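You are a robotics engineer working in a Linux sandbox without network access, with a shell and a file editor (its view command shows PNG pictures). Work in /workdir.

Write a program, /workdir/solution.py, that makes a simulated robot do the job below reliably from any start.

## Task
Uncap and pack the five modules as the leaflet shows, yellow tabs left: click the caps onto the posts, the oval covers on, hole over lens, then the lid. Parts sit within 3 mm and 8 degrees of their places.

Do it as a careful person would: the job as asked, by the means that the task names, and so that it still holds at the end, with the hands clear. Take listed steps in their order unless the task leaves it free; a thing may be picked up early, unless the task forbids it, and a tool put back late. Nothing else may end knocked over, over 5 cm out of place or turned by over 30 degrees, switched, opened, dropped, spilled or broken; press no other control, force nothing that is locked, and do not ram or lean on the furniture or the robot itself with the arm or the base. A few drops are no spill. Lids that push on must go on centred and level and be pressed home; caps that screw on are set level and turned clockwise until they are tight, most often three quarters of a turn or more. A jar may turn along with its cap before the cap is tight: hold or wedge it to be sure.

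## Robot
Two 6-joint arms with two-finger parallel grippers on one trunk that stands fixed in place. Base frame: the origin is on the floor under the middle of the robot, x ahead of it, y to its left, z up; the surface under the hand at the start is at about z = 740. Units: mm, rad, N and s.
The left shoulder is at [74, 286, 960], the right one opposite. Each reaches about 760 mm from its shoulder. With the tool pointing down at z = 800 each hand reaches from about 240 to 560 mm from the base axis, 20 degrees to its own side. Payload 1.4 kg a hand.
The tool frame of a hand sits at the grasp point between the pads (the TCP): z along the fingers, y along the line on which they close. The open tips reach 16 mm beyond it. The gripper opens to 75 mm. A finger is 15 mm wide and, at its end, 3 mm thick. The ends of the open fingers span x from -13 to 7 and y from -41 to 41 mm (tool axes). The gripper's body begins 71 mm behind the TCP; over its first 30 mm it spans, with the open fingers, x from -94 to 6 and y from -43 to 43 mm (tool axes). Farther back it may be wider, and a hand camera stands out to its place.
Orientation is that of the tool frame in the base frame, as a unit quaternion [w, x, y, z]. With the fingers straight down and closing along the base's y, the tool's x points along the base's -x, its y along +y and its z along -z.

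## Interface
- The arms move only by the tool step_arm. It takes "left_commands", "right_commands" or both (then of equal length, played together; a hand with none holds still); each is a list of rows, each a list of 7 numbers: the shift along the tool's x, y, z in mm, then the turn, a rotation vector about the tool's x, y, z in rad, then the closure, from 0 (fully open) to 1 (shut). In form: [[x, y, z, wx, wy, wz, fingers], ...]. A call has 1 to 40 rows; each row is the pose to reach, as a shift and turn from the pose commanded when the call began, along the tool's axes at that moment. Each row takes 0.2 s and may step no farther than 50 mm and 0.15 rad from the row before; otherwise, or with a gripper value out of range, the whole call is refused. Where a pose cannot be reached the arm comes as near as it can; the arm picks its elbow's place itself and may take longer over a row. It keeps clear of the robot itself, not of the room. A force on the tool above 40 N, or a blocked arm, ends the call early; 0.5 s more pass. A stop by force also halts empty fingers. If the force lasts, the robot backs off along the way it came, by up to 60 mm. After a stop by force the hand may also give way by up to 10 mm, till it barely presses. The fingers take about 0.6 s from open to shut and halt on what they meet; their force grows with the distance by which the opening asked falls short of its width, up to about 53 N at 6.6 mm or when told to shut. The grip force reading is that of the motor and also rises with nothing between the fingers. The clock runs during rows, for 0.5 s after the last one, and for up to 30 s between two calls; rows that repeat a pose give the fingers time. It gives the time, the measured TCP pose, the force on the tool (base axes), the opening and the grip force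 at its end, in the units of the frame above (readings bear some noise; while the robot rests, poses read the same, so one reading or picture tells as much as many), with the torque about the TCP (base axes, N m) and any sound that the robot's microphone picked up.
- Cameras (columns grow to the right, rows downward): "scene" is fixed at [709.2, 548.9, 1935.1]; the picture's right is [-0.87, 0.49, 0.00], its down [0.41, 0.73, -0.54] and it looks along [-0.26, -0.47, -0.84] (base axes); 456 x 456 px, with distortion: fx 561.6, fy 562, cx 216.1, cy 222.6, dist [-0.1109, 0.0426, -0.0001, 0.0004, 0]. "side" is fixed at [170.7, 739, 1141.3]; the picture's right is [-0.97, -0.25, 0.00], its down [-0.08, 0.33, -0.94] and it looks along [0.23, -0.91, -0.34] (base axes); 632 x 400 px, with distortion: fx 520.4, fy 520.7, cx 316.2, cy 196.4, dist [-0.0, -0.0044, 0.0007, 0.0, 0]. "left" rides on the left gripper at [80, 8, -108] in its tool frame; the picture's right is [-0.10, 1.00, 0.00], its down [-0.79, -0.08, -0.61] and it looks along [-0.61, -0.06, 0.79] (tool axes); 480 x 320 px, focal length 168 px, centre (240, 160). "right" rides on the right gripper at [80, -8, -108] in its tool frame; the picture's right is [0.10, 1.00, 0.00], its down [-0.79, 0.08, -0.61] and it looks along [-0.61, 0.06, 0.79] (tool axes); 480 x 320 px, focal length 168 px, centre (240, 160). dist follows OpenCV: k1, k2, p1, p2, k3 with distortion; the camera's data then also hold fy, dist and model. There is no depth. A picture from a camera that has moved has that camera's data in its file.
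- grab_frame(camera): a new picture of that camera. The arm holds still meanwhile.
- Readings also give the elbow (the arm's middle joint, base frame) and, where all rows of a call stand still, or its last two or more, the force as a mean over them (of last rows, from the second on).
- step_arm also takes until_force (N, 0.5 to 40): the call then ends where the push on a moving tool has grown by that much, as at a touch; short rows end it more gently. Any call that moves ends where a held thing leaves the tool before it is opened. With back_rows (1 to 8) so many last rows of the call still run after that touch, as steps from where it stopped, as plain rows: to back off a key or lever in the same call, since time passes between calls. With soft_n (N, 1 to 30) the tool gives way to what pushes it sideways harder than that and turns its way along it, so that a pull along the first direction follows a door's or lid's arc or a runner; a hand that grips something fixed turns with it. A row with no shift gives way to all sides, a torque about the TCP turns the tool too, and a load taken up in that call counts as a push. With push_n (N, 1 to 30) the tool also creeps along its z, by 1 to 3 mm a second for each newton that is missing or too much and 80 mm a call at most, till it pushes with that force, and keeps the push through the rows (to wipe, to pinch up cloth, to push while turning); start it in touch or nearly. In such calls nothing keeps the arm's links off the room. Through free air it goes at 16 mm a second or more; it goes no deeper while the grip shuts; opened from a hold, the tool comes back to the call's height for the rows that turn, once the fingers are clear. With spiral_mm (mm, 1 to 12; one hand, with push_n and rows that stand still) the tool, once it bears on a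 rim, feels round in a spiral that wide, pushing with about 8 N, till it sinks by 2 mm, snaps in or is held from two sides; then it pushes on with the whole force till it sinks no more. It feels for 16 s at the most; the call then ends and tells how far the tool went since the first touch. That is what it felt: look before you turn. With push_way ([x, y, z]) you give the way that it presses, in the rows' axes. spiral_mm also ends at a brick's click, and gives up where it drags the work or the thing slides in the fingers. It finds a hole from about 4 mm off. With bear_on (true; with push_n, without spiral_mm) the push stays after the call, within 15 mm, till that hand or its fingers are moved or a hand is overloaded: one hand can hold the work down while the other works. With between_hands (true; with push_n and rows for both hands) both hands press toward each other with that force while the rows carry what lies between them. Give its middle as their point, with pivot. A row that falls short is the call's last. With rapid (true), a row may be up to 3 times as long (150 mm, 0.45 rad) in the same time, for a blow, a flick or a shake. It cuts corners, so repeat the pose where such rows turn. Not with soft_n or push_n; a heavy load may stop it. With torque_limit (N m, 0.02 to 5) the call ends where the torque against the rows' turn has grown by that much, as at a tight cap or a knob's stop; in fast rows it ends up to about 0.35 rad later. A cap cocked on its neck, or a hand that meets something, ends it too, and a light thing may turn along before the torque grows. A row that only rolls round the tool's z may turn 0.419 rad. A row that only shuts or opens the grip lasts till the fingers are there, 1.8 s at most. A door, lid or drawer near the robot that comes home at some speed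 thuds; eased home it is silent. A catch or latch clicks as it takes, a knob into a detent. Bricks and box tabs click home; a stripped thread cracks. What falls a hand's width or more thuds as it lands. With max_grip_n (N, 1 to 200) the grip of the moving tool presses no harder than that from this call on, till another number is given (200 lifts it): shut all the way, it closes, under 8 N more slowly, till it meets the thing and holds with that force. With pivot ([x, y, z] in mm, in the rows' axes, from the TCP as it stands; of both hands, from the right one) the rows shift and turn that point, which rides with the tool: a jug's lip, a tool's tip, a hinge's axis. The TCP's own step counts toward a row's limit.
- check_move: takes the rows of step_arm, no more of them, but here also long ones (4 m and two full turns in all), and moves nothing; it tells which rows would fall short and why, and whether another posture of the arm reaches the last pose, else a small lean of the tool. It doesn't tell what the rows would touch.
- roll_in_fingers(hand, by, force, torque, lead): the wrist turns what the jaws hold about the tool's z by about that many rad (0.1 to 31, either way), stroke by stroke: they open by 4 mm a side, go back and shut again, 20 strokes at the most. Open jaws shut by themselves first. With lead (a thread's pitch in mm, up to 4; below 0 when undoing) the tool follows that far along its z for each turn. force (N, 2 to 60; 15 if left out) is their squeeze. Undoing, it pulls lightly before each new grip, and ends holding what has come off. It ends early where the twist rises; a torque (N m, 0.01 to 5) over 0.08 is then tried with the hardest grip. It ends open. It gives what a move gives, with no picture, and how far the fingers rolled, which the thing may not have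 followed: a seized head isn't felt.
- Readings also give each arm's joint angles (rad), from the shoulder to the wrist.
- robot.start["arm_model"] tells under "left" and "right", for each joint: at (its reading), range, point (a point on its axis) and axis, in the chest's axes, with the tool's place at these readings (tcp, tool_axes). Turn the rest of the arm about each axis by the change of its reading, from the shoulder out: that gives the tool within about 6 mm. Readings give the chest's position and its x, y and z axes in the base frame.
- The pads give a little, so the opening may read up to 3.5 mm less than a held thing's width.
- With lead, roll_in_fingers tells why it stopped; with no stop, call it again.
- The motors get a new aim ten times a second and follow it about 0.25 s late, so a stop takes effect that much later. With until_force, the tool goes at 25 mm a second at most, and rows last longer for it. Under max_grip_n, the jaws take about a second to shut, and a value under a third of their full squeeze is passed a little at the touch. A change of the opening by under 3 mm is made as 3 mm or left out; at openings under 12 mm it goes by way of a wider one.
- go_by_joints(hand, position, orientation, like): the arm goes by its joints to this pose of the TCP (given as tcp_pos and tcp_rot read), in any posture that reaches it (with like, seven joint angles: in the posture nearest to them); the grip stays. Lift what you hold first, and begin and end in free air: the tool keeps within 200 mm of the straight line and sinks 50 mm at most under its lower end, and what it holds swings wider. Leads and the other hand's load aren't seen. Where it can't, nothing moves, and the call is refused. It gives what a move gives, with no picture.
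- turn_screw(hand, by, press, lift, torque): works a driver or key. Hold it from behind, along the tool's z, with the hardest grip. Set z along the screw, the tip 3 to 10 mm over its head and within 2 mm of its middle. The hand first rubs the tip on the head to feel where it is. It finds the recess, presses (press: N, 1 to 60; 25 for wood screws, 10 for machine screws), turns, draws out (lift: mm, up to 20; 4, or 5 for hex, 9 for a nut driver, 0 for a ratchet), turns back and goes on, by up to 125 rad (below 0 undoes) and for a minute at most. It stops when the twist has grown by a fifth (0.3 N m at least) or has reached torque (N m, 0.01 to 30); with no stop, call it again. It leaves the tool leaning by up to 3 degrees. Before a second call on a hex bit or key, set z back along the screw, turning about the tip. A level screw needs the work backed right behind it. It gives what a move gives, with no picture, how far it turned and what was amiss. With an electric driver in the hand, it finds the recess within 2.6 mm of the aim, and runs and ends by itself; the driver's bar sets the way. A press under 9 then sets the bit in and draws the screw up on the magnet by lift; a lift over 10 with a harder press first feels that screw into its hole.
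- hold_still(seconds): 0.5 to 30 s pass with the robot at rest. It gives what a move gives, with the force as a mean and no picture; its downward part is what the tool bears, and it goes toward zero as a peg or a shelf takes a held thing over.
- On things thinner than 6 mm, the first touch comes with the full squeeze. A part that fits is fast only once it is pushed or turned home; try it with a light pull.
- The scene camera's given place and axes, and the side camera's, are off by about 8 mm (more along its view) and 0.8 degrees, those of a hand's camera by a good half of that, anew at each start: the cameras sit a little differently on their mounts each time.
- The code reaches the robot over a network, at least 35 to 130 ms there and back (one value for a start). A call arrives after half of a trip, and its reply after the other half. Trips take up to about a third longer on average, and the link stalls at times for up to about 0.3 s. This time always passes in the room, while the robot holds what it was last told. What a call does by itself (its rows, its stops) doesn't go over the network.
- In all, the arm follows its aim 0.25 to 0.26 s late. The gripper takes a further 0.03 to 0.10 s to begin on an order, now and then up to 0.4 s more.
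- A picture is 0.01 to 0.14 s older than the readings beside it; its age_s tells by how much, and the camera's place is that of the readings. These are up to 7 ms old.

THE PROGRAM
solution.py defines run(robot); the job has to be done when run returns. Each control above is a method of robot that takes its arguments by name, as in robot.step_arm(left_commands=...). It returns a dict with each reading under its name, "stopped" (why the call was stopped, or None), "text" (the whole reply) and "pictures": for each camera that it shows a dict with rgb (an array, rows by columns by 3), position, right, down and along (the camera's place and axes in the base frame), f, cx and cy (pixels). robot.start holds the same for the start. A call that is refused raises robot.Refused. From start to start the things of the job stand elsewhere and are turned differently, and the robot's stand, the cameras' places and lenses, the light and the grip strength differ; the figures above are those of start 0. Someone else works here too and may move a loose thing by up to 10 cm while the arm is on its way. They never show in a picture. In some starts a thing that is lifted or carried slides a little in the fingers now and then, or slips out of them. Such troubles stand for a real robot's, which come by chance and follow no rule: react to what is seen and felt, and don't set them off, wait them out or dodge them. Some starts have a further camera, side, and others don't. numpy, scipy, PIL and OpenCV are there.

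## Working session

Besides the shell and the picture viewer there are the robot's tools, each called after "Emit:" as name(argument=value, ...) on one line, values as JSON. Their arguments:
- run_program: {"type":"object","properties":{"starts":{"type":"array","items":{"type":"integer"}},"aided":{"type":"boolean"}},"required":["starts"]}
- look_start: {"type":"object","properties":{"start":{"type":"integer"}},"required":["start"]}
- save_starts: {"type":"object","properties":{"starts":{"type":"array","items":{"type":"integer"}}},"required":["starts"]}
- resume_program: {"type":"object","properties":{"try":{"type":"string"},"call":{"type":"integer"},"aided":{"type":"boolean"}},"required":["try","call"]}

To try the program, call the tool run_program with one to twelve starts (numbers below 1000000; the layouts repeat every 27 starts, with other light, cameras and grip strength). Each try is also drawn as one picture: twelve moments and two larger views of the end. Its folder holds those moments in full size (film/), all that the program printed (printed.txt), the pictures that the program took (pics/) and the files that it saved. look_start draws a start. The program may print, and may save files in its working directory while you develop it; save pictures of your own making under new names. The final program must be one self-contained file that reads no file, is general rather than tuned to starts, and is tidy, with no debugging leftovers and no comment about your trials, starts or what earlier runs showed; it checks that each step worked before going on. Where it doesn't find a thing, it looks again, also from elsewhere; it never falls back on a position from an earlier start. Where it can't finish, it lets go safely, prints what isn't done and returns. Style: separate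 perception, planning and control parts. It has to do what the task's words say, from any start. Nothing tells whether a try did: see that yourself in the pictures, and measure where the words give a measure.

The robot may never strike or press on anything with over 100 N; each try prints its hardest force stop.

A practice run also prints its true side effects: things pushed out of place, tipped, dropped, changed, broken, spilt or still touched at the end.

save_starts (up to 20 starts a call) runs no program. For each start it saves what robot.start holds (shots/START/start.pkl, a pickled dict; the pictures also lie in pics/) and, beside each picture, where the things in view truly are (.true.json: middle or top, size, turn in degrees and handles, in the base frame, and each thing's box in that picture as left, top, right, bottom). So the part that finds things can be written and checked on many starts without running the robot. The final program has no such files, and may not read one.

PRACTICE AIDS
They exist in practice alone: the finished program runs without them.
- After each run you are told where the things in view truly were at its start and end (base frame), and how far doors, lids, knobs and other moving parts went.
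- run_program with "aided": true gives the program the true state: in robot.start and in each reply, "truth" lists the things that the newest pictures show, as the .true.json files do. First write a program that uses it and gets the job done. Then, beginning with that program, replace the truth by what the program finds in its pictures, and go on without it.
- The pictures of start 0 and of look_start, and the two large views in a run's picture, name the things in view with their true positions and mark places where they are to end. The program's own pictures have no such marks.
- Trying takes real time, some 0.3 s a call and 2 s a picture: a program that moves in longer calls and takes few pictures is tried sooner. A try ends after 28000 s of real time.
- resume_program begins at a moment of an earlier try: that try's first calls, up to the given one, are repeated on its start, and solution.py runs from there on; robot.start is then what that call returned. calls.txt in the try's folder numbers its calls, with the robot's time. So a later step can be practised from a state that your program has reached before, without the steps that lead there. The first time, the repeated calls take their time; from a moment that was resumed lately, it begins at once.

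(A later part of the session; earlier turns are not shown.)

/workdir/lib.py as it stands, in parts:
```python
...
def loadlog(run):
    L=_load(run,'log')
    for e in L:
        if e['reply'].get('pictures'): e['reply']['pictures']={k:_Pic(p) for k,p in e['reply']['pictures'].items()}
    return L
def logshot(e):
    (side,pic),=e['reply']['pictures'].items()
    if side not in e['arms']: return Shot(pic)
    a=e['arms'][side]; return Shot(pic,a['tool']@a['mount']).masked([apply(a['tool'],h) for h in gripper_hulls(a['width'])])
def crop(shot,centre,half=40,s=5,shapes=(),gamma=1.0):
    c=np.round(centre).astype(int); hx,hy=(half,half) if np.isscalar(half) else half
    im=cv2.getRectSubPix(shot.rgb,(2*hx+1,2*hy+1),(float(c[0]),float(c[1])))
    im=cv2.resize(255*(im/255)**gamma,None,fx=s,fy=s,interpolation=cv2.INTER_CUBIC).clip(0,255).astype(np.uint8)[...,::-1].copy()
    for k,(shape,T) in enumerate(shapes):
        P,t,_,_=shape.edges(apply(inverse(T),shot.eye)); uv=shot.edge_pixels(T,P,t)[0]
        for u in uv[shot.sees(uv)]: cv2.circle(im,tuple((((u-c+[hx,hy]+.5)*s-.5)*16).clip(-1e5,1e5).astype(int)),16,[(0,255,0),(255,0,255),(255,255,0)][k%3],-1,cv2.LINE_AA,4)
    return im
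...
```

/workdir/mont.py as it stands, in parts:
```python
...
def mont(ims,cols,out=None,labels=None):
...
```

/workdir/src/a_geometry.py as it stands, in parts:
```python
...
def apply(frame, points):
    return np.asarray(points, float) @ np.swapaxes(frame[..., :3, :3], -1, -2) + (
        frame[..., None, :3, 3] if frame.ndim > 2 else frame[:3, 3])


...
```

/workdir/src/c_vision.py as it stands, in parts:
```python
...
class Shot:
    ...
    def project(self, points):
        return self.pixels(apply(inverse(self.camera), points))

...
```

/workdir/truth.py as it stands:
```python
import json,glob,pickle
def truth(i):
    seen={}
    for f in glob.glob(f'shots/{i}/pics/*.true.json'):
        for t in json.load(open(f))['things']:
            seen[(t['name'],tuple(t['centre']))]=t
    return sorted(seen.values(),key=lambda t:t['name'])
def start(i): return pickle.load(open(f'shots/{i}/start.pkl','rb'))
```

View /workdir/v/a.png

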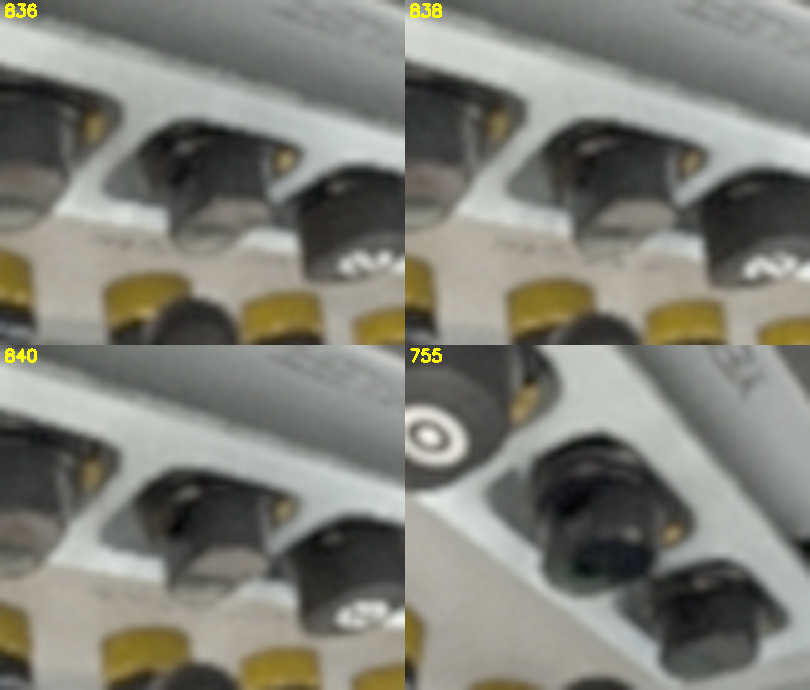

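```bash
cd /workdir && cat src/e_plan.py
```

```text
# ======================================================================================
# Planning: grasps, places and ways
# ======================================================================================

SAFE_Z = TABLE_Z + 50.0         # only the leaflet and the robot reach higher than this
ROBOT_FRONT = 163.0
ROBOT_BODY = [Block(pose([0, 0, 780]), ROBOT_FRONT, 700, 75)] + [Block(pose([60, y, 850]), 70, 70, 210, 70) for y in (-300, 300)]
TABLE = Block(pose([0, 0, TABLE_Z - 200]), 2000, 2000, 200)
FINGER_SECTIONS = [(16, -7, 2.0), (10, -12, 3.4), (2, -18, 4.6), (-8, -26, 6.2), (-18, -35, 9), (-30, -45, 14),
                   (-45, -58, 20), (-66, -94, 23)]       # z, x of the slanted edge, thickness
FINGER_POINTS = np.array([(x, side * y, z, side) for z, edge, thickness in FINGER_SECTIONS for side in (-1, 1)
                          for x in np.linspace(edge, 6.6, 3) for y in (0, thickness)])
BODY_POINTS = np.vstack([grid([-94, -44, 6], [-45, 0, 45], [-75, -110]), grid([-85, -5], [-40, 40], [-160, -210]),
                         [(x, y, z) for x, z in ((71, -115), (89, -101), (85, -132), (102, -119)) for y in (-22, 22)]])
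HAND_POINTS = np.vstack([FINGER_POINTS, np.column_stack([BODY_POINTS, np.zeros(len(BODY_POINTS))])])
TIP_CORNER = np.array([7.0, 0.0, 16.0])
FLIP = pose(axes=rotation([np.pi, 0, 0]))


class Trouble(Exception):
    """A step did not go as planned."""


class Lost(Trouble):
    """A thing is no longer where it was thought to be."""

    def __init__(self, thing, how):
        super().__init__(f"the {thing.kind.name} {how}")
        self.thing = thing


MISHAPS = (Trouble, ArithmeticError, IndexError, ValueError, np.linalg.LinAlgError)


def hand_points(tools, width):
    local = HAND_POINTS[:, :3] + np.multiply.outer(np.asarray(width, float) / 2, HAND_POINTS[:, 3])[..., None] * [0, 1, 0]
    return local @ np.swapaxes(tools[..., :3, :3], -1, -2) + tools[..., None, :3, 3]


def hand_blocks(arm):
    """The hand, and the wrist behind it, as obstacles for the other arm."""
    return [Block(arm.tool @ pose([-12, 0, -20]), 19, arm.width / 2 + 8, 36),
            Block(arm.tool @ pose([-44, 0, -250]), 52, 55, 230), Block(arm.tool @ pose([55, 0, -136]), 50, 22, 36)]


def top_grasp(yaw, lean, low, along=0.0):
    """The tool's pose in the frame of a thing that it takes from above, tips down to the height low."""
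    axes = tool_axes(yaw, lean)
    behind = 7.0 * (1 - lean / (45 * DEG))
    low += 14.0 * np.sin(max(-lean, 0))
    return pose(np.array([along - behind * np.cos(yaw), -behind * np.sin(yaw), low]) - axes @ TIP_CORNER, axes)


def under_grasp(yaw, lean, height):
    """The tool's pose in the frame of a thing that it takes from below, the middle of its tips at this height."""
    return pose([0, 0, height]) @ FLIP @ pose(axes=tool_axes(yaw, lean)) @ pose([0, 0, -14])


def hook(kind, holds):
    """The tilt with which a load enters its seat: a cover leads with the end that is away from the camera."""
    angle = 9 * DEG * (kind is COVER) * np.sign(holds[..., 1, 0])
    return pose(axes=rotation(np.multiply.outer(angle, [1.0, 0, 0])))


class Grasps:
    """Ways to hold a thing: the tool's poses in its frame before and after closing, the openings and costs."""

    def __init__(self, kind, grips, gaps, costs, holds=None):
        self.kind, self.grips, self.gaps, self.costs = kind, grips, gaps, costs
        on_ends = np.abs(kind.askew(grips)) > 60 * DEG
        self.holds = np.where(on_ends[..., None, None], grips, kind.squared(grips)) if holds is None else holds
        self.openings, self.widths = kind.width(grips) + 2 * gaps, kind.width(self.holds)

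    def __getitem__(self, index):
        return Grasps(self.kind, self.grips[index], self.gaps[index], self.costs[index], self.holds[index])

    def fit_to_seat(self, mount):
        """Whether the thing is held square and deep enough, and a lid so that the camera sees both its ends."""
        kind, holds = self.kind, self.holds
        fit = (np.abs(kind.askew(self.grips)) < 6.5 * DEG) & (apply(holds, [TIP_CORNER])[:, 0, 2] < kind.height - 4.5)
        if kind.oval:
            fit &= self.widths < 2 * kind.waist[0] + 0.55
        if kind is LID:
            ends = apply(inverse(holds @ mount), grid([-92, 92], [0], [kind.height]))
            fit &= (ends[..., 1] > -0.85 * ends[..., 2]).all(1) & (np.abs(holds[:, 0, 3]) < 45)
        return fit

    @classmethod
    @functools.cache
    def of(cls, kind, tight=False):
        """Grasps from above. The tight ones open less, take a cover by its upper edge, or tilt away to the side."""
        leans = np.arange(-22.5 * DEG if kind.long else 0, kind.steepest, 7.5 * DEG)
        yaws, offsets = ([0, np.pi], span(75, 15)) if kind.long else (np.arange(24) * 15 * DEG, [0])
        gaps = [6.0, 3.5] if not tight else [5.0] if kind is LID else [3.0, 1.5]
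        raises = [0, 3.5] if tight and kind is COVER else [0]
        sways = np.array([-11, -6, 6, 11]) * DEG if tight and kind is LID else [0]
        yaw, lean, along, gap, up, sway = grid(yaws, leans, offsets, gaps, raises, sways).T
        grips = np.array([top_grasp(*values) for values in zip(yaw, lean, 0 * up, along)])
        grips = pose(np.outer(kind.low + up + 25 * np.abs(sway), UP), rotation(np.outer(sway, [1, 0, 0]))) @ grips
        askew = np.abs(kind.askew(grips)) / (45 * DEG)
        costs = (1.5 * (lean / (45 * DEG)) ** 2 + 0.3 * (lean < 0) + (along / 50) ** 2 + np.minimum(2.5 * askew ** 2, 2.0)
                 + 0.2 * (6 - gap) + 0.3 * up + 200 * sway ** 2)
        return cls(kind, grips, gap, costs)[(askew < 1.01) | (askew > 1.99)]

    @classmethod
    def held(cls, arm):
        grips = inverse(arm.load_pose)[None]
        held = cls(arm.load.kind, grips, np.array([3.5]), np.zeros(1), grips)
        held.widths = np.array([arm.width])
        return held

    @classmethod
    def on_top(cls, kind):
        """Poses in which the shut finger tips stand on the middle of the thing's top."""
        yaw, lean = grid(np.arange(24) * 15 * DEG, np.array([0, -10, 10, 20, 30]) * DEG).T
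        axes = np.array([tool_axes(*values) for values in zip(yaw, lean)])
        tips = np.column_stack([7 * np.sign(lean), 0 * lean, 16 + 0 * lean])
        grips = pose(kind.height * UP - (axes @ tips[..., None])[..., 0], axes)
        return cls(kind, grips, -kind.width(grips) / 2, 3 * np.abs(lean))

    @classmethod
    def facing(cls, kind, held):
        """Grasps from the far side of a thing that is held with this grip, the fingers crossed."""
        closing = np.arctan2(held[1, 1], held[0, 1])
        if held[2, 2] < 0:
            grips = [under_grasp(turn - closing, lean, 5.0) for turn, lean in grid([0, np.pi], [-30 * DEG, -20 * DEG])]
        else:
            grips = [top_grasp(turn + closing, lean, kind.low + 2) for turn, lean in grid([0, np.pi], [0, 15 * DEG])]
        return cls(kind, np.array(grips), np.full(4, 10.0), np.zeros(4))


class Carry:
    """A plan to carry a thing: the arm, its grasp, and the pose in which the thing is set down."""

    def __init__(self, cost=np.inf, arm=None, grasp=None, goal=None, final=False):
        self.cost, self.arm, self.grasp, self.goal, self.final = cost, arm, grasp, goal, final


def equal_poses(kind, frame):
    """The poses in which a thing is as good as in this one."""
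    return frame @ pose(axes=rotation(np.arange(0, TURN - 0.01, kind.period or 15 * DEG)[:, None] * UP))


class Planner:
    def __init__(self, scene, arms):
        self.scene, self.arms = scene, arms

    def other(self, arm):
        return self.arms[arm is self.arms[0]]

    # ---- costs

    @staticmethod
    def strain(arm, tools):
        """Zero for a pose that is easy to reach, infinite for one that is not within reach."""
        q, short = arm.rough_joints(tools)
        margin = arm.chain.margin(q)
        return np.where((short > 0) | (margin < 0.08), np.inf, 4 * np.maximum(0.4 - margin, 0) + 7 * np.maximum(0.8 - q[..., 2], 0))

    @staticmethod
    def gaps(tools, width, blocks):
        """For each block and each pose, the distance between the hand and that block."""
        points = hand_points(tools, width)
        gaps = np.full((len(blocks), len(tools)), 99.0)
        for k, block in enumerate(blocks):
            near = block.distance(tools[:, :3, 3]) < 250
            gaps[k, near] = block.distance(points[near]).min(-1)
        return gaps

    def crowding(self, tools, width, thing, floor):
        """The cost of the hand's nearness to anything but the thing and the floor that it stands on."""
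        higher = [block for block in self.scene.floors() if TABLE_Z + 2 * block.half[2] > floor + 3]
        gaps = self.gaps(tools, width, self.scene.blocks([thing]) + higher)
        body = apply(tools, BODY_POINTS)
        headroom = np.min([block.distance(body).min(-1) for block in self.scene.blocks([thing]) + [TABLE]], axis=0)
        cost = (np.maximum(1 - gaps / 5, 0) ** 2).sum(0) * 2.5 + np.maximum(1 - headroom / 20, 0) ** 2 * 3
        return np.where((gaps.min(0) < -2) | (headroom < 4), np.inf, cost)

    def cramped(self, arm, tools, width=40.0):
        """The cost of the hand's nearness to the robot's body, which the robot judges by its own readings."""
        true, read = (self.gaps(frames, width, ROBOT_BODY).min(0) for frames in (tools, arm.chain.forward(arm.rough_joints(tools)[0])))
        return np.where((true < 10) | (read < 14), np.inf, np.maximum(28 - read, 0) / 3)

    def take_costs(self, arm, thing, grasps):
        tools = thing.level @ grasps.grips
        costs = grasps.costs + np.maximum(self.strain(arm, tools), self.strain(arm, raised(tools, 45)))
        fair = np.isfinite(costs)
        costs[fair] += self.crowding(tools[fair], grasps.openings[fair], thing, thing.place[2])
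        fair = np.isfinite(costs)
        costs[fair] += np.max([self.cramped(arm, raised(tools[fair], height), grasps.openings[fair]) for height in (0, 25)], axis=0)
        return costs

    def put_costs(self, arm, thing, grasps, goals):
        """For each grasp, the cost of setting the thing down in the best of the goals, and that goal."""
        tools = goals @ grasps.holds[:, None]
        entering = raised(goals @ (hook(thing.kind, grasps.holds) @ grasps.holds)[:, None], 10)
        costs = np.max([self.strain(arm, frames) for frames in (tools, entering, raised(tools, 45))], axis=0)
        beyond = costs > np.sort(costs, axis=1)[:, [min(len(goals) - 1, 7)]]
        fair = np.isfinite(costs) & ~beyond
        widths = np.broadcast_to(grasps.widths[:, None] + 7, costs.shape)
        costs[fair] += self.crowding(tools[fair], widths[fair], thing, goals[0, 2, 3])
        costs[fair] += self.cramped(arm, tools[fair])
        costs[beyond | ~grasps.fit_to_seat(arm.mount)[:, None]] = np.inf
        return costs.min(1), goals[costs.argmin(1)]

    # ---- carrying

    def free_spots(self, thing):
        """Poses on the table or in a tray with room all round."""
        half_x, half_y, _ = thing.kind.size
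        yaws = np.arange(0, thing.kind.period or 0.01, 15 * DEG) if thing.kind.long else [0]
        spots = step_pose(grid(np.arange(275, 540, 20.0), span(400, 20), [TABLE_Z + 9], [0], [0], yaws))
        outline = apply(spots, stack(rounded_box(half_x, half_y, 0, 8.0), [(0, 0)])[0])
        room = np.min([block.distance(outline * [1, 1, 0] + [0, 0, z]).min(-1) for z in (TABLE_Z + 3, TABLE_Z + 10)
                       for block in self.scene.blocks([thing]) + self.scene.floors()[-1:]], axis=0)
        spots = spots[(room > 16) & (outline[..., 0].min(-1) > 235)]
        spots[:, 2, 3] = [self.scene.floor_at(place) for place in spots[:, :3, 3]]
        return spots, 0.5 * np.maximum(1 - room[(room > 16) & (outline[..., 0].min(-1) > 235)] / 32, 0)

    def takings(self, thing):
        """The arms that can take the thing, or the one that has it, with their grasps and costs."""
        for arm in self.arms:
            if arm.load is thing:
                return [(arm, Grasps.held(arm), np.zeros(1))]
        options = []
        for grasps in (Grasps.of(thing.kind), Grasps.of(thing.kind, tight=True)):
            for arm in (arm for arm in self.arms if arm.load is None):
                costs = self.take_costs(arm, thing, grasps)
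                if np.isfinite(costs).any():
                    options.append((arm, grasps[np.isfinite(costs)], costs[np.isfinite(costs)]))
            if any(costs.min() < 3 for _, _, costs in options):
                break
        return options

    def lift(self, thing):
        """The easiest way to pick the thing up."""
        return min((Carry(costs.min(), arm, grasps[costs.argmin()]) for arm, grasps, costs in self.takings(thing)),
                   key=lambda plan: plan.cost, default=Carry())

    def direct(self, thing, seat, takings):
        best = Carry()
        for arm, grasps, costs in takings:
            more, goals = self.put_costs(arm, thing, grasps, equal_poses(thing.kind, seat))
            k = (costs + more).argmin()
            if costs[k] + more[k] < best.cost:
                best = Carry(costs[k] + more[k], arm, grasps[k], goals[k], True)
        return best

    def relay(self, thing, seat, takings):
        """Set the thing down on a free spot, from where it is easy to bring to its seat."""
        spots, narrow = self.free_spots(thing)
        chosen = np.argsort(narrow + np.linalg.norm(spots[:, :3, 3] - seat[:3, 3], axis=1) / 400)[:60]
        turns = np.array([0, np.pi]) if thing.kind.long else np.arange(0, TURN, 20 * DEG)
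        frames = (spots[chosen, None] @ pose(axes=rotation(turns[:, None] * UP))).reshape(-1, 4, 4)
        grasps, onward = Grasps.of(thing.kind), np.full(len(frames), 12.0)
        grasps = grasps[grasps.gaps > 5]
        for arm in self.arms:
            costs = grasps.costs + self.put_costs(arm, thing, grasps, equal_poses(thing.kind, seat))[0]
            good = np.argsort(costs)[:24]
            onward = np.minimum(onward, (costs[good] + self.strain(arm, frames[:, None] @ grasps.grips[good])).min(1))
        onward += np.repeat(narrow[chosen] + np.arange(len(chosen)) / 200, len(turns))
        best = Carry()
        for arm, grasps, costs in takings:
            good = np.argsort(costs)[:24]
            total = onward[:, None] + costs[good] + self.strain(arm, frames[:, None] @ grasps.holds[good])
            spot, k = np.unravel_index(np.argsort(total, axis=None)[:200], total.shape)
            tools = frames[spot] @ grasps.holds[good[k]]
            total = total[spot, k] + self.crowding(tools, grasps.widths[good[k]] + 7, thing, TABLE_Z) + self.cramped(arm, tools)
            n = total.argmin()
            if total[n] < best.cost:
                best = Carry(total[n], arm, grasps[good[k[n]]], frames[spot[n]])
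        return best

    def carry(self, thing, seat):
        """The next leg of the thing's way to its seat."""
        takings = self.takings(thing)
        plan = self.direct(thing, seat, takings)
        if plan.cost > 4.0:
            detour = self.relay(thing, seat, takings)
            plan = detour if detour.cost + 2.5 < plan.cost else plan
        return plan

    def parking(self, arm):
        """The nearest free spot on which the arm can set its load down."""
        thing, grasps = arm.load, Grasps.held(arm)
        spots, narrow = self.free_spots(thing)
        turns = np.array([0, np.pi]) if thing.kind.long else np.arange(0, TURN, 20 * DEG)
        frames = (spots[:, None] @ pose(axes=rotation(turns[:, None] * UP))).reshape(-1, 4, 4)
        tools = frames @ grasps.holds[0]
        costs = np.repeat(narrow, len(turns)) + self.strain(arm, tools) + np.linalg.norm((tools - arm.tool)[:, :3] @ [50, 0, 0, 1], axis=1) / 200
        good = np.argsort(costs)[:100]
        costs = costs[good] + self.crowding(tools[good], grasps.widths[0] + 7, thing, TABLE_Z) + self.cramped(arm, tools[good])
        if not np.isfinite(costs).any():
            raise Trouble(f"there is no room to set the {thing.kind.name} down")
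        return frames[good[costs.argmin()]]

    def touch_spot(self, arm, goal):
        """A bare place on or before the plate, where the load can be stood for a moment, or None."""
        places = apply(self.scene.plate, grid([-37.0, -135.0], span(100, 11.25), [0]))
        frames = pose([[*place[:2], self.scene.floor_at(place)] for place in places], goal[:3, :3])
        tools, blocks = frames @ inverse(arm.load_pose), self.scene.blocks([arm.load])
        outline = apply(frames, stack(rounded_box(*arm.load.kind.size, 4.0), [(0, 2)])[0])
        room = np.min([block.distance(outline).min(-1) for block in blocks + self.scene.floors()[:-1]], axis=0)
        costs = self.strain(arm, tools) + self.crowding(tools, arm.width, arm.load, TABLE_Z + PLATE_TOP)
        costs += np.maximum(1 - room / 8, 0) + np.linalg.norm((frames - goal)[:, :3, 3], axis=1) / 100
        costs += np.where(room < 2.5, np.inf, self.cramped(arm, tools))
        return frames[costs.argmin()] if costs.min() < 6 else None

    def over_tray(self, arm):
        """Up to three different tool poses that hold the lid before the red of a tray, the best first."""
        steps = step_pose(grid(span(80, 20), span(80, 20), [38], [0], [0], np.arange(0, TURN, 15 * DEG)))
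        costs, tools = [np.zeros(0)], [np.zeros((0, 4, 4))]
        for frame, half in self.scene.trays:
            tools.append(frame @ steps @ inverse(arm.load_pose))
            eye, corners = (tools[-1] @ arm.mount)[:, None, :3, 3], apply(frame @ steps, grid([-92, 92], [-25, 25], [19]))
            behind = eye + (corners - eye) * (eye[..., 2:] - TABLE_Z - TRAY_FLOOR) / (eye - corners)[..., 2:]
            outside = np.maximum(Block(frame, *half, 80).distance(behind + 32 * UP) + 32, 0)
            costs.append((outside * (100 / np.linalg.norm(corners - eye, axis=2)) ** 3).sum(1) / 10)
        costs, tools, chosen = np.concatenate(costs), np.concatenate(tools), []
        costs += self.strain(arm, tools) + self.cramped(arm, tools) + np.linalg.norm(tools[:, :3, 0] - arm.tool[:3, 0], axis=1) / 4
        costs[self.gaps(tools, arm.width, self.scene.blocks([arm.load])).min(0) < 10] = np.inf
        while len(chosen) < 3 and np.isfinite(costs).any():
            chosen.append(tools[costs.argmin()])
            costs[np.linalg.norm((tools - chosen[-1])[:, :3, 0], axis=1) < 0.4] = np.inf
        return chosen

    def press(self, thing):
        """The best way to set the finger tips on the thing's top."""
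        grasps = Grasps.on_top(thing.kind)
        options = [(arm, self.take_costs(arm, thing, grasps)) for arm in self.arms if arm.load is None]
        return min((Carry(costs.min(), arm, grasps[costs.argmin()]) for arm, costs in options if np.isfinite(costs).any()),
                   key=lambda plan: plan.cost, default=Carry())

    def meeting(self, holder, takes):
        """Where in the air the other hand can best take the holder's load: its pose and which grip."""
        taker, upright = self.other(holder), inverse(holder.load_pose)[2, 2] < 0
        toward = holder.chain.mirror * (1 if upright else -1)
        x, bearing, tilt, spin = grid([340, 380], span(40 * DEG, 10 * DEG), np.arange(55, 100, 7.5) * DEG,
                                      np.arange(0, TURN, 10 * DEG)).T
        axes = rotation(np.outer(bearing, UP)) @ rotation(np.outer(-toward * tilt, [1, 0, 0])) @ rotation(np.outer(spin, UP))
        frames = pose(np.column_stack([x, 0 * x, 870 + 0 * x]), axes)
        held = self.strain(holder, frames @ inverse(holder.load_pose))
        frames, held = frames[np.isfinite(held)], held[np.isfinite(held)]
        back = pose([0, 0, -60 if upright else 60])
        total = held[:, None] + takes.costs + np.maximum(self.strain(taker, frames[:, None] @ takes.grips),
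                                                         self.strain(taker, frames[:, None] @ back @ takes.grips))
        place, k = np.unravel_index(np.argsort(total, axis=None)[:200], total.shape)
        total, blocks = total[place, k], self.scene.blocks([holder.load]) + [TABLE] + ROBOT_BODY
        for tools in (frames[place] @ inverse(holder.load_pose), frames[place] @ takes.grips[k], frames[place] @ back @ takes.grips[k]):
            total += 4 * np.maximum(1 - self.gaps(tools, 45.0, blocks).min(0) / 30, 0) ** 2
        if not len(total) or total.min() > 8:
            raise Trouble("the hands find no place to meet")
        return frames[place[total.argmin()]], takes[k[total.argmin()]]

    def square_grip(self, arm, kind, place, grip):
        """The grip, turned about the thing's axis so that the pads meet its flat sides well enough."""
        turns = span(180 * DEG, 5 * DEG)
        grips = pose(axes=rotation(turns[:, None] * UP)) @ grip
        tools = np.array([place @ grips, place @ pose(60 * UP) @ grips])
        costs = self.strain(arm, tools).max(0) + 0.5 * np.abs(turns) + (kind.askew(grips) / (25 * DEG)) ** 2
        blocks = self.scene.blocks(self.scene.things) + self.scene.floors() + [TABLE] + ROBOT_BODY
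        return grips[(costs + 4 * np.maximum(1 - self.gaps(tools[0], 40.0, blocks).min(0) / 30, 0) ** 2).argmin()]

    # ---- looking

    def view(self, arm, target, distance, turn=0.0, lean=0.0, off=16 * DEG):
        """A tool pose from which the camera sees the target, as near to the wishes as may be, or None."""
        turns, leans = grid(span(90 * DEG, 15 * DEG), np.arange(-20, 51, 5) * DEG).T
        bearing = np.arctan2(*(target - arm.chain.base)[1::-1])
        tilt = rotation(np.outer(leans, [np.sin(bearing), -np.cos(bearing), 0]))
        axes = tilt @ rotation(np.outer(bearing + turns, UP)) @ FINGERS_DOWN
        tools = pose(target - distance * axes @ [-np.sin(off), 0, np.cos(off)] - axes @ arm.mount[:3, 3], axes)
        costs = self.strain(arm, tools) + self.cramped(arm, tools) + np.abs(turns - turn) + 2 * np.abs(leans - lean)
        blocks = self.scene.blocks([arm.load]) + ROBOT_BODY + hand_blocks(self.other(arm))
        costs[(self.gaps(tools, arm.width, blocks).min(0) < 20) | (hand_points(tools, arm.width)[..., 2].min(-1) < SAFE_Z - 10)] = np.inf
        return tools[costs.argmin()] if np.isfinite(costs.min()) else None

    def square_on(self, arm, target):
        """The turn of a view that looks straight across the plate."""
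        return yaw_of(self.scene.plate) - np.arctan2(*(target - arm.chain.base)[1::-1])

    def side_views(self, arm, tool, behind=False):
        """Poses above and beside a grasp, or rather behind it, the best first, for a close look at its place."""
        tools = raised(tool, 60) @ pose([[0, 35, 0], [0, -35, 0], [-45, 0, 0], [0, 0, 0]])
        gaps = self.gaps(tools, arm.width if behind else 60.0, self.scene.blocks(self.scene.things) + ROBOT_BODY).min(0)
        costs = np.minimum(self.strain(arm, tools) + self.cramped(arm, tools), 50) + np.maximum(15 - gaps, 0)
        order = np.argsort(costs + [0, 0, -3 if behind else 1.5, 2])
        return tools[order[:max(np.count_nonzero(costs < 12), 1)]]

    # ---- ways

    def lowest(self, arm, tools):
        points = hand_points(tools, arm.width)[..., 2].min(-1)
        return points if arm.load is None else np.minimum(points, apply(tools @ arm.load_pose, arm.load.kind.shape.corners)[..., 2].min(-1) - 8)

    def aloft(self, arm, tools):
        return shifted(tools, np.maximum(SAFE_Z - self.lowest(arm, tools), 0)[..., None] * UP)

    def clearance(self, arm, tools, blocks):
        """The least distance, in these poses, between the hand and the blocks, and between its load and the robot."""
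        gaps = [self.gaps(tools, arm.width, blocks).min()]
        if arm.load:
            gaps += [block.distance(apply(tools @ arm.load_pose, arm.load.kind.shape.corners)).min() for block in ROBOT_BODY]
        return min(gaps)

    def route(self, arm, goal):
        """Postures that take the hand up, across and down to the goal, clear of everything."""
        here, there = self.aloft(arm, arm.tool), self.aloft(arm, goal)
        first, last = arm.joints_for(here)[0], arm.joints_for(there)[0]
        blocks = self.scene.blocks(self.scene.things) + ROBOT_BODY + hand_blocks(self.other(arm))
        enough = min(15.0, self.clearance(arm, np.array([here, there]), blocks) - 1)
        detours = [[]] + [[arm.joints_for(arm.station(bearing, radius, height))[0] * [1, 1, 1, 1, 1, 0] + share * np.eye(6)[5]
                           for bearing, share in stops]
                          for radius, height in ((330, 860), (280, 950))
                          for stops in ([((first[0] + last[0]) / 2, (first[5] + last[5]) / 2)], [(first[0], first[5])],
                                        [(last[0], last[5])], [(first[0], first[5]), (last[0], last[5])])]
        best, widest = None, -np.inf
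        for stops in detours:
            knots = [first, *stops, last]
            path = np.vstack([np.linspace(a, b, int(np.abs(b - a).max() / 0.09) + 2)[1:] for a, b in zip(knots[:-1], knots[1:])])
            tools = arm.tool_at(path, 0.0)
            sagging = self.lowest(arm, tools) < SAFE_Z - 1
            tools = self.aloft(arm, tools)
            path[sagging] = arm.joints_for(tools[sagging])[0] if sagging.any() else path[sagging]
            gap = min(self.clearance(arm, tools, blocks), self.gaps(arm.chain.forward(path), arm.width, ROBOT_BODY).min())
            if gap > widest:
                best, widest = path, gap
            if gap >= enough:
                break
        if widest < min(enough, 0):
            raise Trouble(f"the {arm.side} hand finds no free way")
        ends = [arm.joints_for(between(a, b, np.linspace(0, 1, int(abs(b[2, 3] - a[2, 3]) / 20) + 2)[1:]))[0]
                for a, b in ((arm.tool, here), (there, goal))]
        return np.vstack([ends[0], best, ends[1]])
```

```bash
cd /workdir && grep -v "plate \|cal \|mount" runs/049_start543/dev.txt | awk '/checkpoint 1696/{f=1} f' | grep -v "hovering\|arrived\|settled\|in hand\|survey lid" | cut -c1-130 | head -60
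```

```text
checkpoint 1696 cpu 314
    stands [-0.55  0.04  0.08]
    1706 recognise cover [275.1 -21.6 743.1] yaw 19 err [ 0.1 -0.6  3.3] yaw -0.8 front 5.20
   found module [] of 8
   found cover [0.12] of 8
    1715 survey cover [274.9 -22.1 743.9] yaw 20 err [-0.1 -1.1  4. ] yaw 0.4 front 5.20
    1715 survey cover [ 312.2 -179.1  743.2] yaw -159 err [0.2 0.9 3.4] yaw 0.7 front 1.74
    1715 survey overturned cover [284.8 -69.1 740. ] yaw 72 err [ 2.8  2.9 -3.9] yaw 5.5 
   found module [0.16] of 33
    1752 survey cover [274.8 -22.4 745.3] yaw 21 err [-0.2 -1.4  5.5] yaw 1.1 front 5.20
    1752 survey cover [ 311.4 -180.6  743.7] yaw -159 err [-0.6 -0.6  3.8] yaw 0.9 front 1.74
    1752 survey overturned cover [282.  -74.7 741.9] yaw 71 err [ 0.  -2.7 -2. ] yaw 4.4 
    1752 survey module [346.8 -51.4 751.2] yaw -74 err [2.8 0.6 0.2] yaw 17.1 front 1.00
checkpoint 1752 cpu 327
  plan module left cost 2.1 final True lean 8 askew 0 open 21.0 [345.17 -53.55 750.98]
    1755 recognise module [345.  -51.9 751.8] yaw -88 err [1.  0.1 0.8] yaw 3.4 front 1.00
  plan module left cost 1.8 final True lean 0 askew 0 open 26.0 [345.17 -53.55 750.98]
    1757 recognise module [344.7 -52.5 752. ] yaw -88 err [ 0.8 -0.5  1. ] yaw 2.9 front 1.00
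    1759 sight module [344.7 -52.1 752.5] yaw -86 err [ 0.7 -0.1  1.5] yaw 5.1 front 1.00
    1761 sight module [344.8 -52.1 752.5] yaw -90 err [ 0.8 -0.2  1.5] yaw 1.4 front 1.00
    closed 13.4 expected 14.1
    1767 held module [346.3 -54.3 776.6] yaw -88 err [ 0.4 -0.3  1.6] yaw 0.6 front 1.00
  deliver module 1 cost 0.6 True
checkpoint 1776 cpu 331
    DIP module [0. 0.] calls 10 [-1.5 -2.2 -6.9 -0.7  0.8 -0.1] -6.8 
    push 4 [ 2.5 -3.8  1.8] [343.7  -52.13 779.23] 13.4
    DOWN module [-0.9 -0.8  1.2  0.2 -0.1  0.1] 1.3 0
checkpoint 1784 cpu 331
    1786 inspect True 751.0 module [345.1 -53.5 751. ] yaw -86 err [ 1.1 -1.5 -0. ] yaw 4.0 front 1.00
checkpoint 1786 cpu 332
  plan overturned cover right cost 0.3 final False lean 0 askew -15 open 31.2 None

TROUBLE the overturned cover is not where it was
checkpoint 1795 cpu 334
   found cover [0.18] of 9
    1804 survey cover [274.3 -23.7 745.4] yaw 20 err [-0.7 -2.7  5.6] yaw -0.0 front 5.20
    1804 survey cover [ 311.1 -180.4  743. ] yaw -161 err [-0.9 -0.4  3.1] yaw -0.9 front 1.74
    1804 survey overturned cover [284.1 -68.6 740.1] yaw 68 err [ 2.1  3.4 -3.8] yaw 1.3 
checkpoint 1804 cpu 336
  plan overturned cover right cost 0.3 final False lean 0 askew -15 open 31.2 None

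TROUBLE the overturned cover is not where it was
checkpoint 1812 cpu 339
   found cover [0.24] of 11
    1821 survey cover [273.6 -22.9 745.1] yaw 20 err [-1.4 -1.9  5.3] yaw 0.1 front 5.20
    1821 survey cover [ 311.5 -180.1  742.8] yaw -160 err [-0.5 -0.   3. ] yaw 0.5 front 1.74
    1821 survey cover [284.  -68.9 740. ] yaw 69 err [ 2.   3.1 -3.8] yaw -178.1 front 0.03
checkpoint 1821 cpu 341
  plan cover right cost 1.7 final True lean 15 askew 0 open 29.1 [345.17 -53.55 762.98]

TROUBLE the cover is not where it was
checkpoint 1826 cpu 343
   found cover [0.24] of 9
    1836 survey cover [273.3 -23.1 745.4] yaw 19 err [-1.7 -2.1  5.5] yaw -0.6 front 5.20
    1836 survey cover [ 311.5 -180.1  743.1] yaw -160 err [-0.5 -0.1  3.2] yaw -0.2 front 1.74
    1836 survey cover [284.  -69.  740.2] yaw 66 err [ 2.   3.  -3.7] yaw 179.3 front 0.03
checkpoint 1836 cpu 345
  plan cover right cost 1.5 final True lean 15 askew 0 open 29.1 [345.17 -53.55 762.98]

TROUBLE the cover is not where it was
```

```bash
cd /workdir && cat > tr.py <<'EOF'
from lib import *
import sys
# tr.py RUN name : when does a true thing tilt
L=loadlog(sys.argv[1]); last={}
for e in L:
    for t in e['reply'].get('truth',[]) or []:
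        if (t.get('tilt') or 0)>25 and (t.get('tilt') or 0)<155 and t['centre'][2]<775:
            key=(t['name'],tuple(np.round(np.array(t['centre'][:2])/15)))
            if key not in last: print(e['n'],t['name'],t['centre'],t['yaw'],t['tilt']); last[key]=1
EOF
python tr.py 049_start543; grep -n "set_down\|stands\|recognise cover\|TROUBLE\|#" runs/049_start543/dev.txt | awk -F: '$1>1060' | head -30 | cut -c1-140
```

```text
1688 oval face cover [279.0, -72.0, 750.0] -7.0 85
1089:    1673 recognise cover [274.4 -21.6 743. ] yaw 19 err [ 0.4 -0.6  3.1] yaw -0.6 front 3.97
1112:TROUBLE the module is not in its seat
1116:    stands [-0.55  0.04  0.08]
1118:    1706 recognise cover [275.1 -21.6 743.1] yaw 19 err [ 0.1 -0.6  3.3] yaw -0.8 front 5.20
1175:TROUBLE the overturned cover is not where it was
1191:TROUBLE the overturned cover is not where it was
1204:TROUBLE the cover is not where it was
1217:TROUBLE the cover is not where it was
1230:TROUBLE the cover is not where it was
1247:TROUBLE the overturned cover is not where it was
1264:TROUBLE the cover is not where it was
```

```bash
cd /workdir && sed -n 1086,1112p runs/049_start543/dev.txt | cut -c1-150; cat > t2.py <<'EOF'
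from lib import *
L=loadlog('049_start543')
for e in L:
    if e['n']>820 and e['reply'].get('truth'):
        c=[(t['centre'],t['tilt']) for t in e['reply']['truth'] if t['name'].startswith('oval') and t['centre'][2]<757]
        s=str(sorted(c))
        if s!=globals().get('ls') and e['n']%1==0 and len(c)>=1 and any(abs(x[0][0]-283)<15 and abs(x[0][1]+65)<25 for x in c): print(e['n'],s)
        ls=s
EOF
python t2.py | head -20
```

```text
checkpoint 1668 cpu 310
  plan cover right cost 0.3 final True lean 0 askew 0 open 29.1 [345.17 -53.55 762.98]
    plate 194 0.82 [-0.08 -0.33 -0.11]
    1673 recognise cover [274.4 -21.6 743. ] yaw 19 err [ 0.4 -0.6  3.1] yaw -0.6 front 3.97
    plate 191 0.83 [ 0.11 -0.16 -0.09]
    1675 sight cover [274.4 -22.  743.6] yaw 20 err [ 0.4 -1.   3.7] yaw 0.2 front 4.29
    plate 178 0.89 [ 0.39 -0.22  0.08]
    1677 sight cover [274.5 -22.1 743.4] yaw 20 err [ 0.5 -1.1  3.5] yaw 0.5 front 4.69
    hovering [-1.12 -1.36  8.51]
    arrived [-0.98 -0.43 -3.05]
    settled [-0.64 -0.25 -0.62]
    closed 16.8 expected 17.2
    plate 181 0.82 [0.26 0.41 0.04]
    in hand 1 [-0.9   0.09 -1.28] [ 1.07 -0.13  0.81] askew 0.7
    1684 held cover [274.3 -19.4 765.6] yaw 21 err [ 1.4 -0.6  2.8] yaw -0.6 front 4.69
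  deliver cover 1 cost 1.3 True
    in hand 1 [-0.02  0.02  0.09] [ 0.29 -0.01  0.11] askew 0.6
    1687 held cover [280.7 -59.1 749.9] yaw -90 err [ 0.7 -0.1  3.1] yaw -0.6 front 4.69
    foot [ 1.67  0.11 -3.11] tips 3.7 [-3.8 -2.9 10. ]
    plate 166 0.75 [0.75 0.39 0.14]
    1692 inspect False 751.0 module [345.6 -52.8 751. ] yaw -89 err [ 1.6 -0.8 -0. ] yaw 2.0 front 1.00
    plate 173 0.76 [ 0.03 -0.   -0.07]
    1694 inspect False 751.0 module [345.6 -52.8 751. ] yaw -89 err [ 1.6 -0.8 -0. ] yaw 2.0 front 1.00
    plate 162 0.74 [ 0.06 -0.02 -0.02]
    1696 inspect False 751.0 module [345.6 -52.8 751. ] yaw -89 err [ 1.6 -0.8 -0. ] yaw 2.0 front 1.00

TROUBLE the module is not in its seat
830 [([284.0, -54.0, 753.0], 1), ([460.0, -477.0, 745.0], 0), ([471.0, -319.0, 753.0], 0)]
832 [([282.0, -54.0, 746.0], 2), ([460.0, -477.0, 745.0], 0), ([471.0, -319.0, 753.0], 0)]
1172 [([274.0, -80.0, 746.0], 2), ([274.0, -21.0, 745.0], 0), ([471.0, -319.0, 753.0], 0)]
1174 [([274.0, -80.0, 745.0], 0), ([274.0, -21.0, 745.0], 0), ([471.0, -319.0, 753.0], 0)]
1414 [([274.0, -80.0, 745.0], 0), ([274.0, -21.0, 745.0], 0), ([472.0, -319.0, 753.0], 0)]
1419 [([274.0, -80.0, 745.0], 0), ([274.0, -21.0, 745.0], 0), ([475.0, -320.0, 755.0], 1)]
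1420 [([274.0, -80.0, 745.0], 0), ([274.0, -21.0, 745.0], 0)]
1425 [([274.0, -80.0, 745.0], 0), ([274.0, -21.0, 745.0], 0), ([381.0, -121.0, 755.0], 1)]
1427 [([274.0, -80.0, 745.0], 0), ([274.0, -21.0, 745.0], 0)]
1439 [([274.0, -80.0, 745.0], 0), ([274.0, -21.0, 745.0], 0), ([312.0, -180.0, 745.0], 1)]
1441 [([274.0, -80.0, 745.0], 0), ([274.0, -21.0, 745.0], 0), ([312.0, -180.0, 745.0], 0)]
1682 [([272.0, -21.0, 747.0], 2), ([274.0, -80.0, 745.0], 0), ([312.0, -180.0, 745.0], 0)]
1683 [([274.0, -80.0, 745.0], 0), ([312.0, -180.0, 745.0], 0)]
1686 [([274.0, -80.0, 746.0], 4), ([280.0, -59.0, 752.0], 2), ([312.0, -180.0, 745.0], 0)]
1688 [([279.0, -72.0, 750.0], 85), ([283.0, -52.0, 745.0], 1), ([312.0, -180.0, 745.0], 0)]
1690 [([282.0, -72.0, 749.0], 90), ([312.0, -180.0, 745.0], 0)]
1702 [([274.0, -21.0, 746.0], 2), ([282.0, -72.0, 749.0], 90), ([312.0, -180.0, 745.0], 0)]
1704 [([275.0, -21.0, 745.0], 0), ([282.0, -72.0, 749.0], 90), ([312.0, -180.0, 745.0], 0)]
```

```bash
cd /workdir && grep -l "heard: pop" runs/04[3-9]*/dev.txt | while read f; do awk -v f=$f '/heard: pop/{p=1;next} p{ if ($1=="closed") print f, $0; p=0}' $f; done; cat > t3.py <<'EOF'
from lib import *
L={e['n']:e for e in loadlog('049_start545')}
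ims=[];lab=[]
for n in range(216,223):
    e=L[n]; r=e['reply']; print(n,e['name'],r['left_tcp_pos'],r['left_force'],r['left_gripper_width'],r['left_finger_force'],[(t['name'][:6],t['centre'],t['tilt']) for t in r.get('truth',[]) if abs(t['centre'][0]-295)<20 and abs(t['centre'][1]-333)<20])
for n in (216,220,222,276,299,302):
    e=L[n]; sh=logshot(e); a=e['arms']['left']
    ims.append(crop(sh,sh.project(apply(a['tool'],[0,0,18])),(50,40),3,[],0.7)); lab.append(str(n))
mont(ims,3,'v/a.png',lab)
EOF
python t3.py; sed -n 283,322p src/b_shapes.py
```

```text
runs/043_start0/dev.txt     closed 23.7 expected 24.8
runs/043_start8/dev.txt     closed 23.8 expected 24.8
runs/044_start16/dev.txt     closed 24.9 expected 24.8
runs/044_start20/dev.txt     closed 24.0 expected 24.8
runs/045_start11/dev.txt     closed 24.4 expected 24.8
runs/045_start12/dev.txt     closed 23.5 expected 24.8
runs/045_start14/dev.txt     closed 24.0 expected 24.8
runs/045_start14/dev.txt     closed 24.3 expected 24.8
runs/045_start2/dev.txt     closed 24.5 expected 24.8
runs/045_start8/dev.txt     closed 24.2 expected 24.8
runs/049_start544/dev.txt     closed 24.8 expected 24.8
runs/049_start545/dev.txt     closed 24.8 expected 24.8
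runs/049_start549/dev.txt     closed 23.9 expected 24.8
BRACKETS = Shape(*[Rim(polygon(side * BRACKET_CORNERS + NEST[:2, 3], 5.0), PLATE_TOP, PLATE_TOP + 5, GREY, DARK)
                   for side in (-1, 1)])
PLATE_RIM = Rim(rounded_box(67.64, 118.62, 0, 12.0, (-41.25, 0)), 0, PLATE_TOP, GREY, BRIGHT, far_side=True)
POST = Solid(stack(circle(12.62, 1.6), [(4.1, 17.85), (1.88, 15.6), (0, 9.1), (0, 0)]), 30, BLUE)
BARE_PLATE = Shape(PLATE_RIM, BRACKETS, *[Placed(POST, frame) for frame in POSTS])

CAP_BODY = stack(circle(12.29, 1.6), [(2.54, 10.6), (0.23, 6.4), (0, 5.0), (0, 0)])
CAP_DISC = Mark(circle(6.79, 2.0), 10.6, GREY, BRIGHT)
CAPPED_BODY = stack(circle(12.75, 1.6), [(2.75, 21.6), (0.44, 17.4), (0, 0)])
MODULE_BASE = stack(circle(12.5, 1.6), [(1.1, 10.5), (0, 7.8), (0, 0)])
MODULE_HEAD = Solid(stack(rounded_box(6.66, 10.3, 6.66, 1.6), [(0, 19.75), (0, 9)]))
CONTACTS = Mark(rounded_box(5.65, 3.08, 0, 1.4), 0, GOLD, BRIGHT, facing=-1)
TAB = np.array([-12.3, -4.4, 8.5])
COVER_BODY = Solid(stack(rounded_box(8.55, 12.55, 8.55, 1.6), [(1.0, 10.3), (0, 8.8), (0, 0)]))
COVER_RING = Mark(circle(4.41, 1.4, (0, -1.45)), 10.3, GREY, BRIGHT)
FLANGE = Mark(rounded_box(89.3, 21.95, 0, 6.0), 12, GREY, BRIGHT)
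POCKETS = [flat_pose(POCKET_PITCH * k, 0, POCKET_FLOOR, np.pi) for k in range(-2, 3)]
POCKET_RIMS = [Mark(rounded_box(POCKET_HALF, POCKET_HALF, 8.2, 4.0, frame[:2, 3]), 12, GREY, DARK) for frame in POCKETS]

ROUND = (12.4, 12.4, 12.4)
CAP = Kind("cap", Shape(Solid(CAP_BODY), CAP_DISC), ROUND, 10.6, 0, 1.0, 35, steepest=31)
CAPPED = Kind("capped module", Shape(Solid(CAPPED_BODY), Mark(circle(6.89, 2.0), 21.6, GREY, BRIGHT)), ROUND, 21.6, 0, 11.5, 35,
              steepest=31)
MODULE = Kind("module", Shape(Solid(MODULE_BASE), MODULE_HEAD), ROUND, 19.75, TURN, 12.0, 20, waist=(7.0, 10.6, 7.0),
              seated=Sunk(MODULE_HEAD.corners, 11.0))
COVER = Kind("cover", Shape(COVER_BODY, COVER_RING), (8.55, 12.55, 8.55), 10.3, TURN, 2.5, 45, steepest=53,
             seated=Shape(Sunk(COVER_BODY.corners, -1.0), COVER_RING))
OVERTURNED_COVER = Kind("overturned cover", Placed(COVER.shape, COVER_FLIP), COVER.size, 10.3, np.pi, 4.0, 30)
BLISTER = Kind("blister", Shape(FLANGE, *POCKET_RIMS), (89.3, 21.95, 0.0), 12.0, np.pi, 5.5, 15, steepest=36)
LID = Kind("lid", Mark(rounded_box(91.5, 24.0, 0, 4.0), 19.2, GREY, BRIGHT), (92.0, 24.4, 0.0), 19.2, np.pi, 4.0, 20,
           steepest=36, seated=Mark(rounded_box(91.5, 24.0, 0, 4.0), 19.2, GREY, EITHER))
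LID_ENDS = Mark(short_sides(91.5, 20), 19.2, GREY, BRIGHT)
LID_LEDGE = Shape(Mark(short_sides(85.7, 16), 5.5, TINT, BRIGHT), Mark(short_sides(90.15, 16), 5.5, TINT, DARK))
LID_OVER_TRAY = Shape(Solid(stack(rounded_box(92.0, 24.4, 2.0, 1.5), [(1.75, 19.2), (0.45, 18.6), (0, 10), (0, -0.5)]), 160, TINT),
                      LID_LEDGE, Mark((grid(span(80, 8), [-18.5, 18.5]), grid(np.zeros(21), [-1, 1])), 5.5, TINT, BRIGHT))

TRAY_SIZES, TRAY_RIM, TRAY_FLOOR, TRAY_HEIGHT = [(119.5, 109.5), (119.5, 69.5)], 10.5, 8.0, 13.0
LEAFLET_HALF, LEAFLET_SLANT = 211.5, 303.0
LEAFLET_FACE = pose(axes=rotation([0, -60 * DEG, 0])) @ pose([LEAFLET_SLANT / 2, 0, 0])
LEAFLET = Placed(Mark(rounded_box(LEAFLET_SLANT / 2, LEAFLET_HALF, 0, 18.0), 0, GREY, BRIGHT), LEAFLET_FACE)Traceback (most recent call last):
  File "/workdir/t3.py", line 5, in <module>
    e=L[n]; r=e['reply']; print(n,e['name'],r['left_tcp_pos'],r['left_force'],r['left_gripper_width'],r['left_finger_force'],[(t['name'][:6],t['centre'],t['tilt']) for t in r.get('truth',[]) if abs(t['centre'][0]-295)<20 and abs(t['centre'][1]-333)<20])
                                            ~^^^^^^^^^^^^^^^^
KeyError: 'left_tcp_pos'
```

View /workdir/v/a.png

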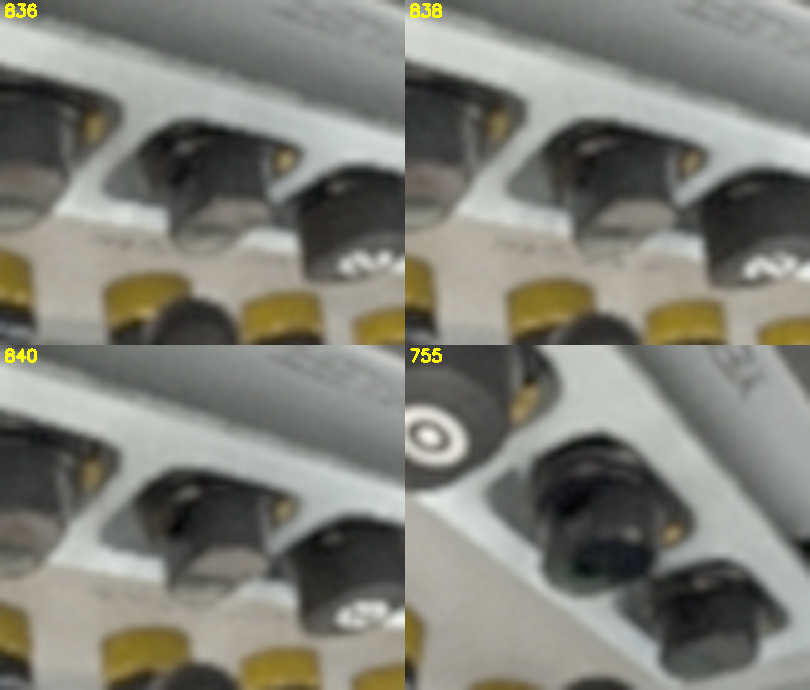

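```bash
cd /workdir && for f in runs/04[3-9]*/dev.txt; do awk -v f=$f '/heard: pop/{p=1;n=$2;next} p{ if ($1=="closed") print f, n, prev; p=0} !/plate/{prev=$1" "$2" "$3" "$4" "$5}' $f; done; cat > t3.py <<'EOF'
from lib import *
L={e['n']:e for e in loadlog('049_start545')}
ims=[];lab=[]
for n in range(216,223):
    e=L[n]; r=e['reply']; print(n,e['name'],r.get('left_tcp_pos'),r.get('left_force'),r.get('left_gripper_width'),r.get('left_finger_force'),[(t['name'][:6],t['centre'],t['tilt']) for t in r.get('truth',[]) if abs(t['centre'][0]-295)<20 and abs(t['centre'][1]-333)<20])
for n in (216,220,222,276,299,302):
    e=L[n]; sh=logshot(e); a=e['arms']['left']
    ims.append(crop(sh,sh.project(apply(a['tool'],[0,0,18])),(50,40),3,[],0.7)); lab.append(str(n))
mont(ims,3,'v/a.png',lab)
EOF
python t3.py
```

```text
runs/043_start0/dev.txt 194 taker sees [ 3.22 1.36
runs/043_start8/dev.txt 148 taker sees [ 4.41 -1.31
runs/044_start16/dev.txt 306 settled [ 0.48 0.38 -1.37]
runs/044_start20/dev.txt 181 taker sees [ 2.09 -0.75
runs/045_start11/dev.txt 172 settled [ 0.03 -0.29 -0.64]
runs/045_start12/dev.txt 103 settled [ 0.47 -0.59 -1.04]
runs/045_start14/dev.txt 166 taker sees [ -1.06 0.64
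runs/045_start14/dev.txt 503 settled [-0.3 0.42 0.19] 
runs/045_start2/dev.txt 309 settled [ 0.71 -0.06 -0.02]
runs/045_start8/dev.txt 491 taker sees [ 1.92 -2.41
runs/049_start544/dev.txt 133 settled [ 0.84 -0.05 -0.81]
runs/049_start545/dev.txt 218 settled [-0.27 -0.51 -0.97] 
runs/049_start549/dev.txt 103 settled [-0.67 -0.57 -0.52] 
216 grab_frame None None None None [('sample', [294.0, 333.0, 758.0], 0), ('round ', [294.0, 333.0, 765.0], 0)]
217 step_arm [294.1, 332.6, 773.3] [-0.2, -0.5, 2.0] 37.2 0.0 [('sample', [294.0, 333.0, 758.0], 0), ('round ', [294.0, 333.0, 765.0], 0)]
218 step_arm [294.5, 332.6, 773.1] [0.4, 0.8, 2.4] 24.8 34.1 [('sample', [294.0, 333.0, 758.0], 0), ('round ', [294.0, 333.0, 765.0], 0)]
219 step_arm [294.2, 332.3, 795.0] [0.5, 0.0, -3.2] 24.8 33.4 [('sample', [295.0, 333.0, 779.0], 0), ('round ', [295.0, 333.0, 786.0], 0)]
220 grab_frame None None None None [('sample', [295.0, 333.0, 779.0], 0), ('round ', [295.0, 333.0, 786.0], 0)]
221 step_arm [463.1, 67.5, 798.1] [-4.0, 2.4, 1.5] 24.8 34.4 []
222 grab_frame None None None None []
```

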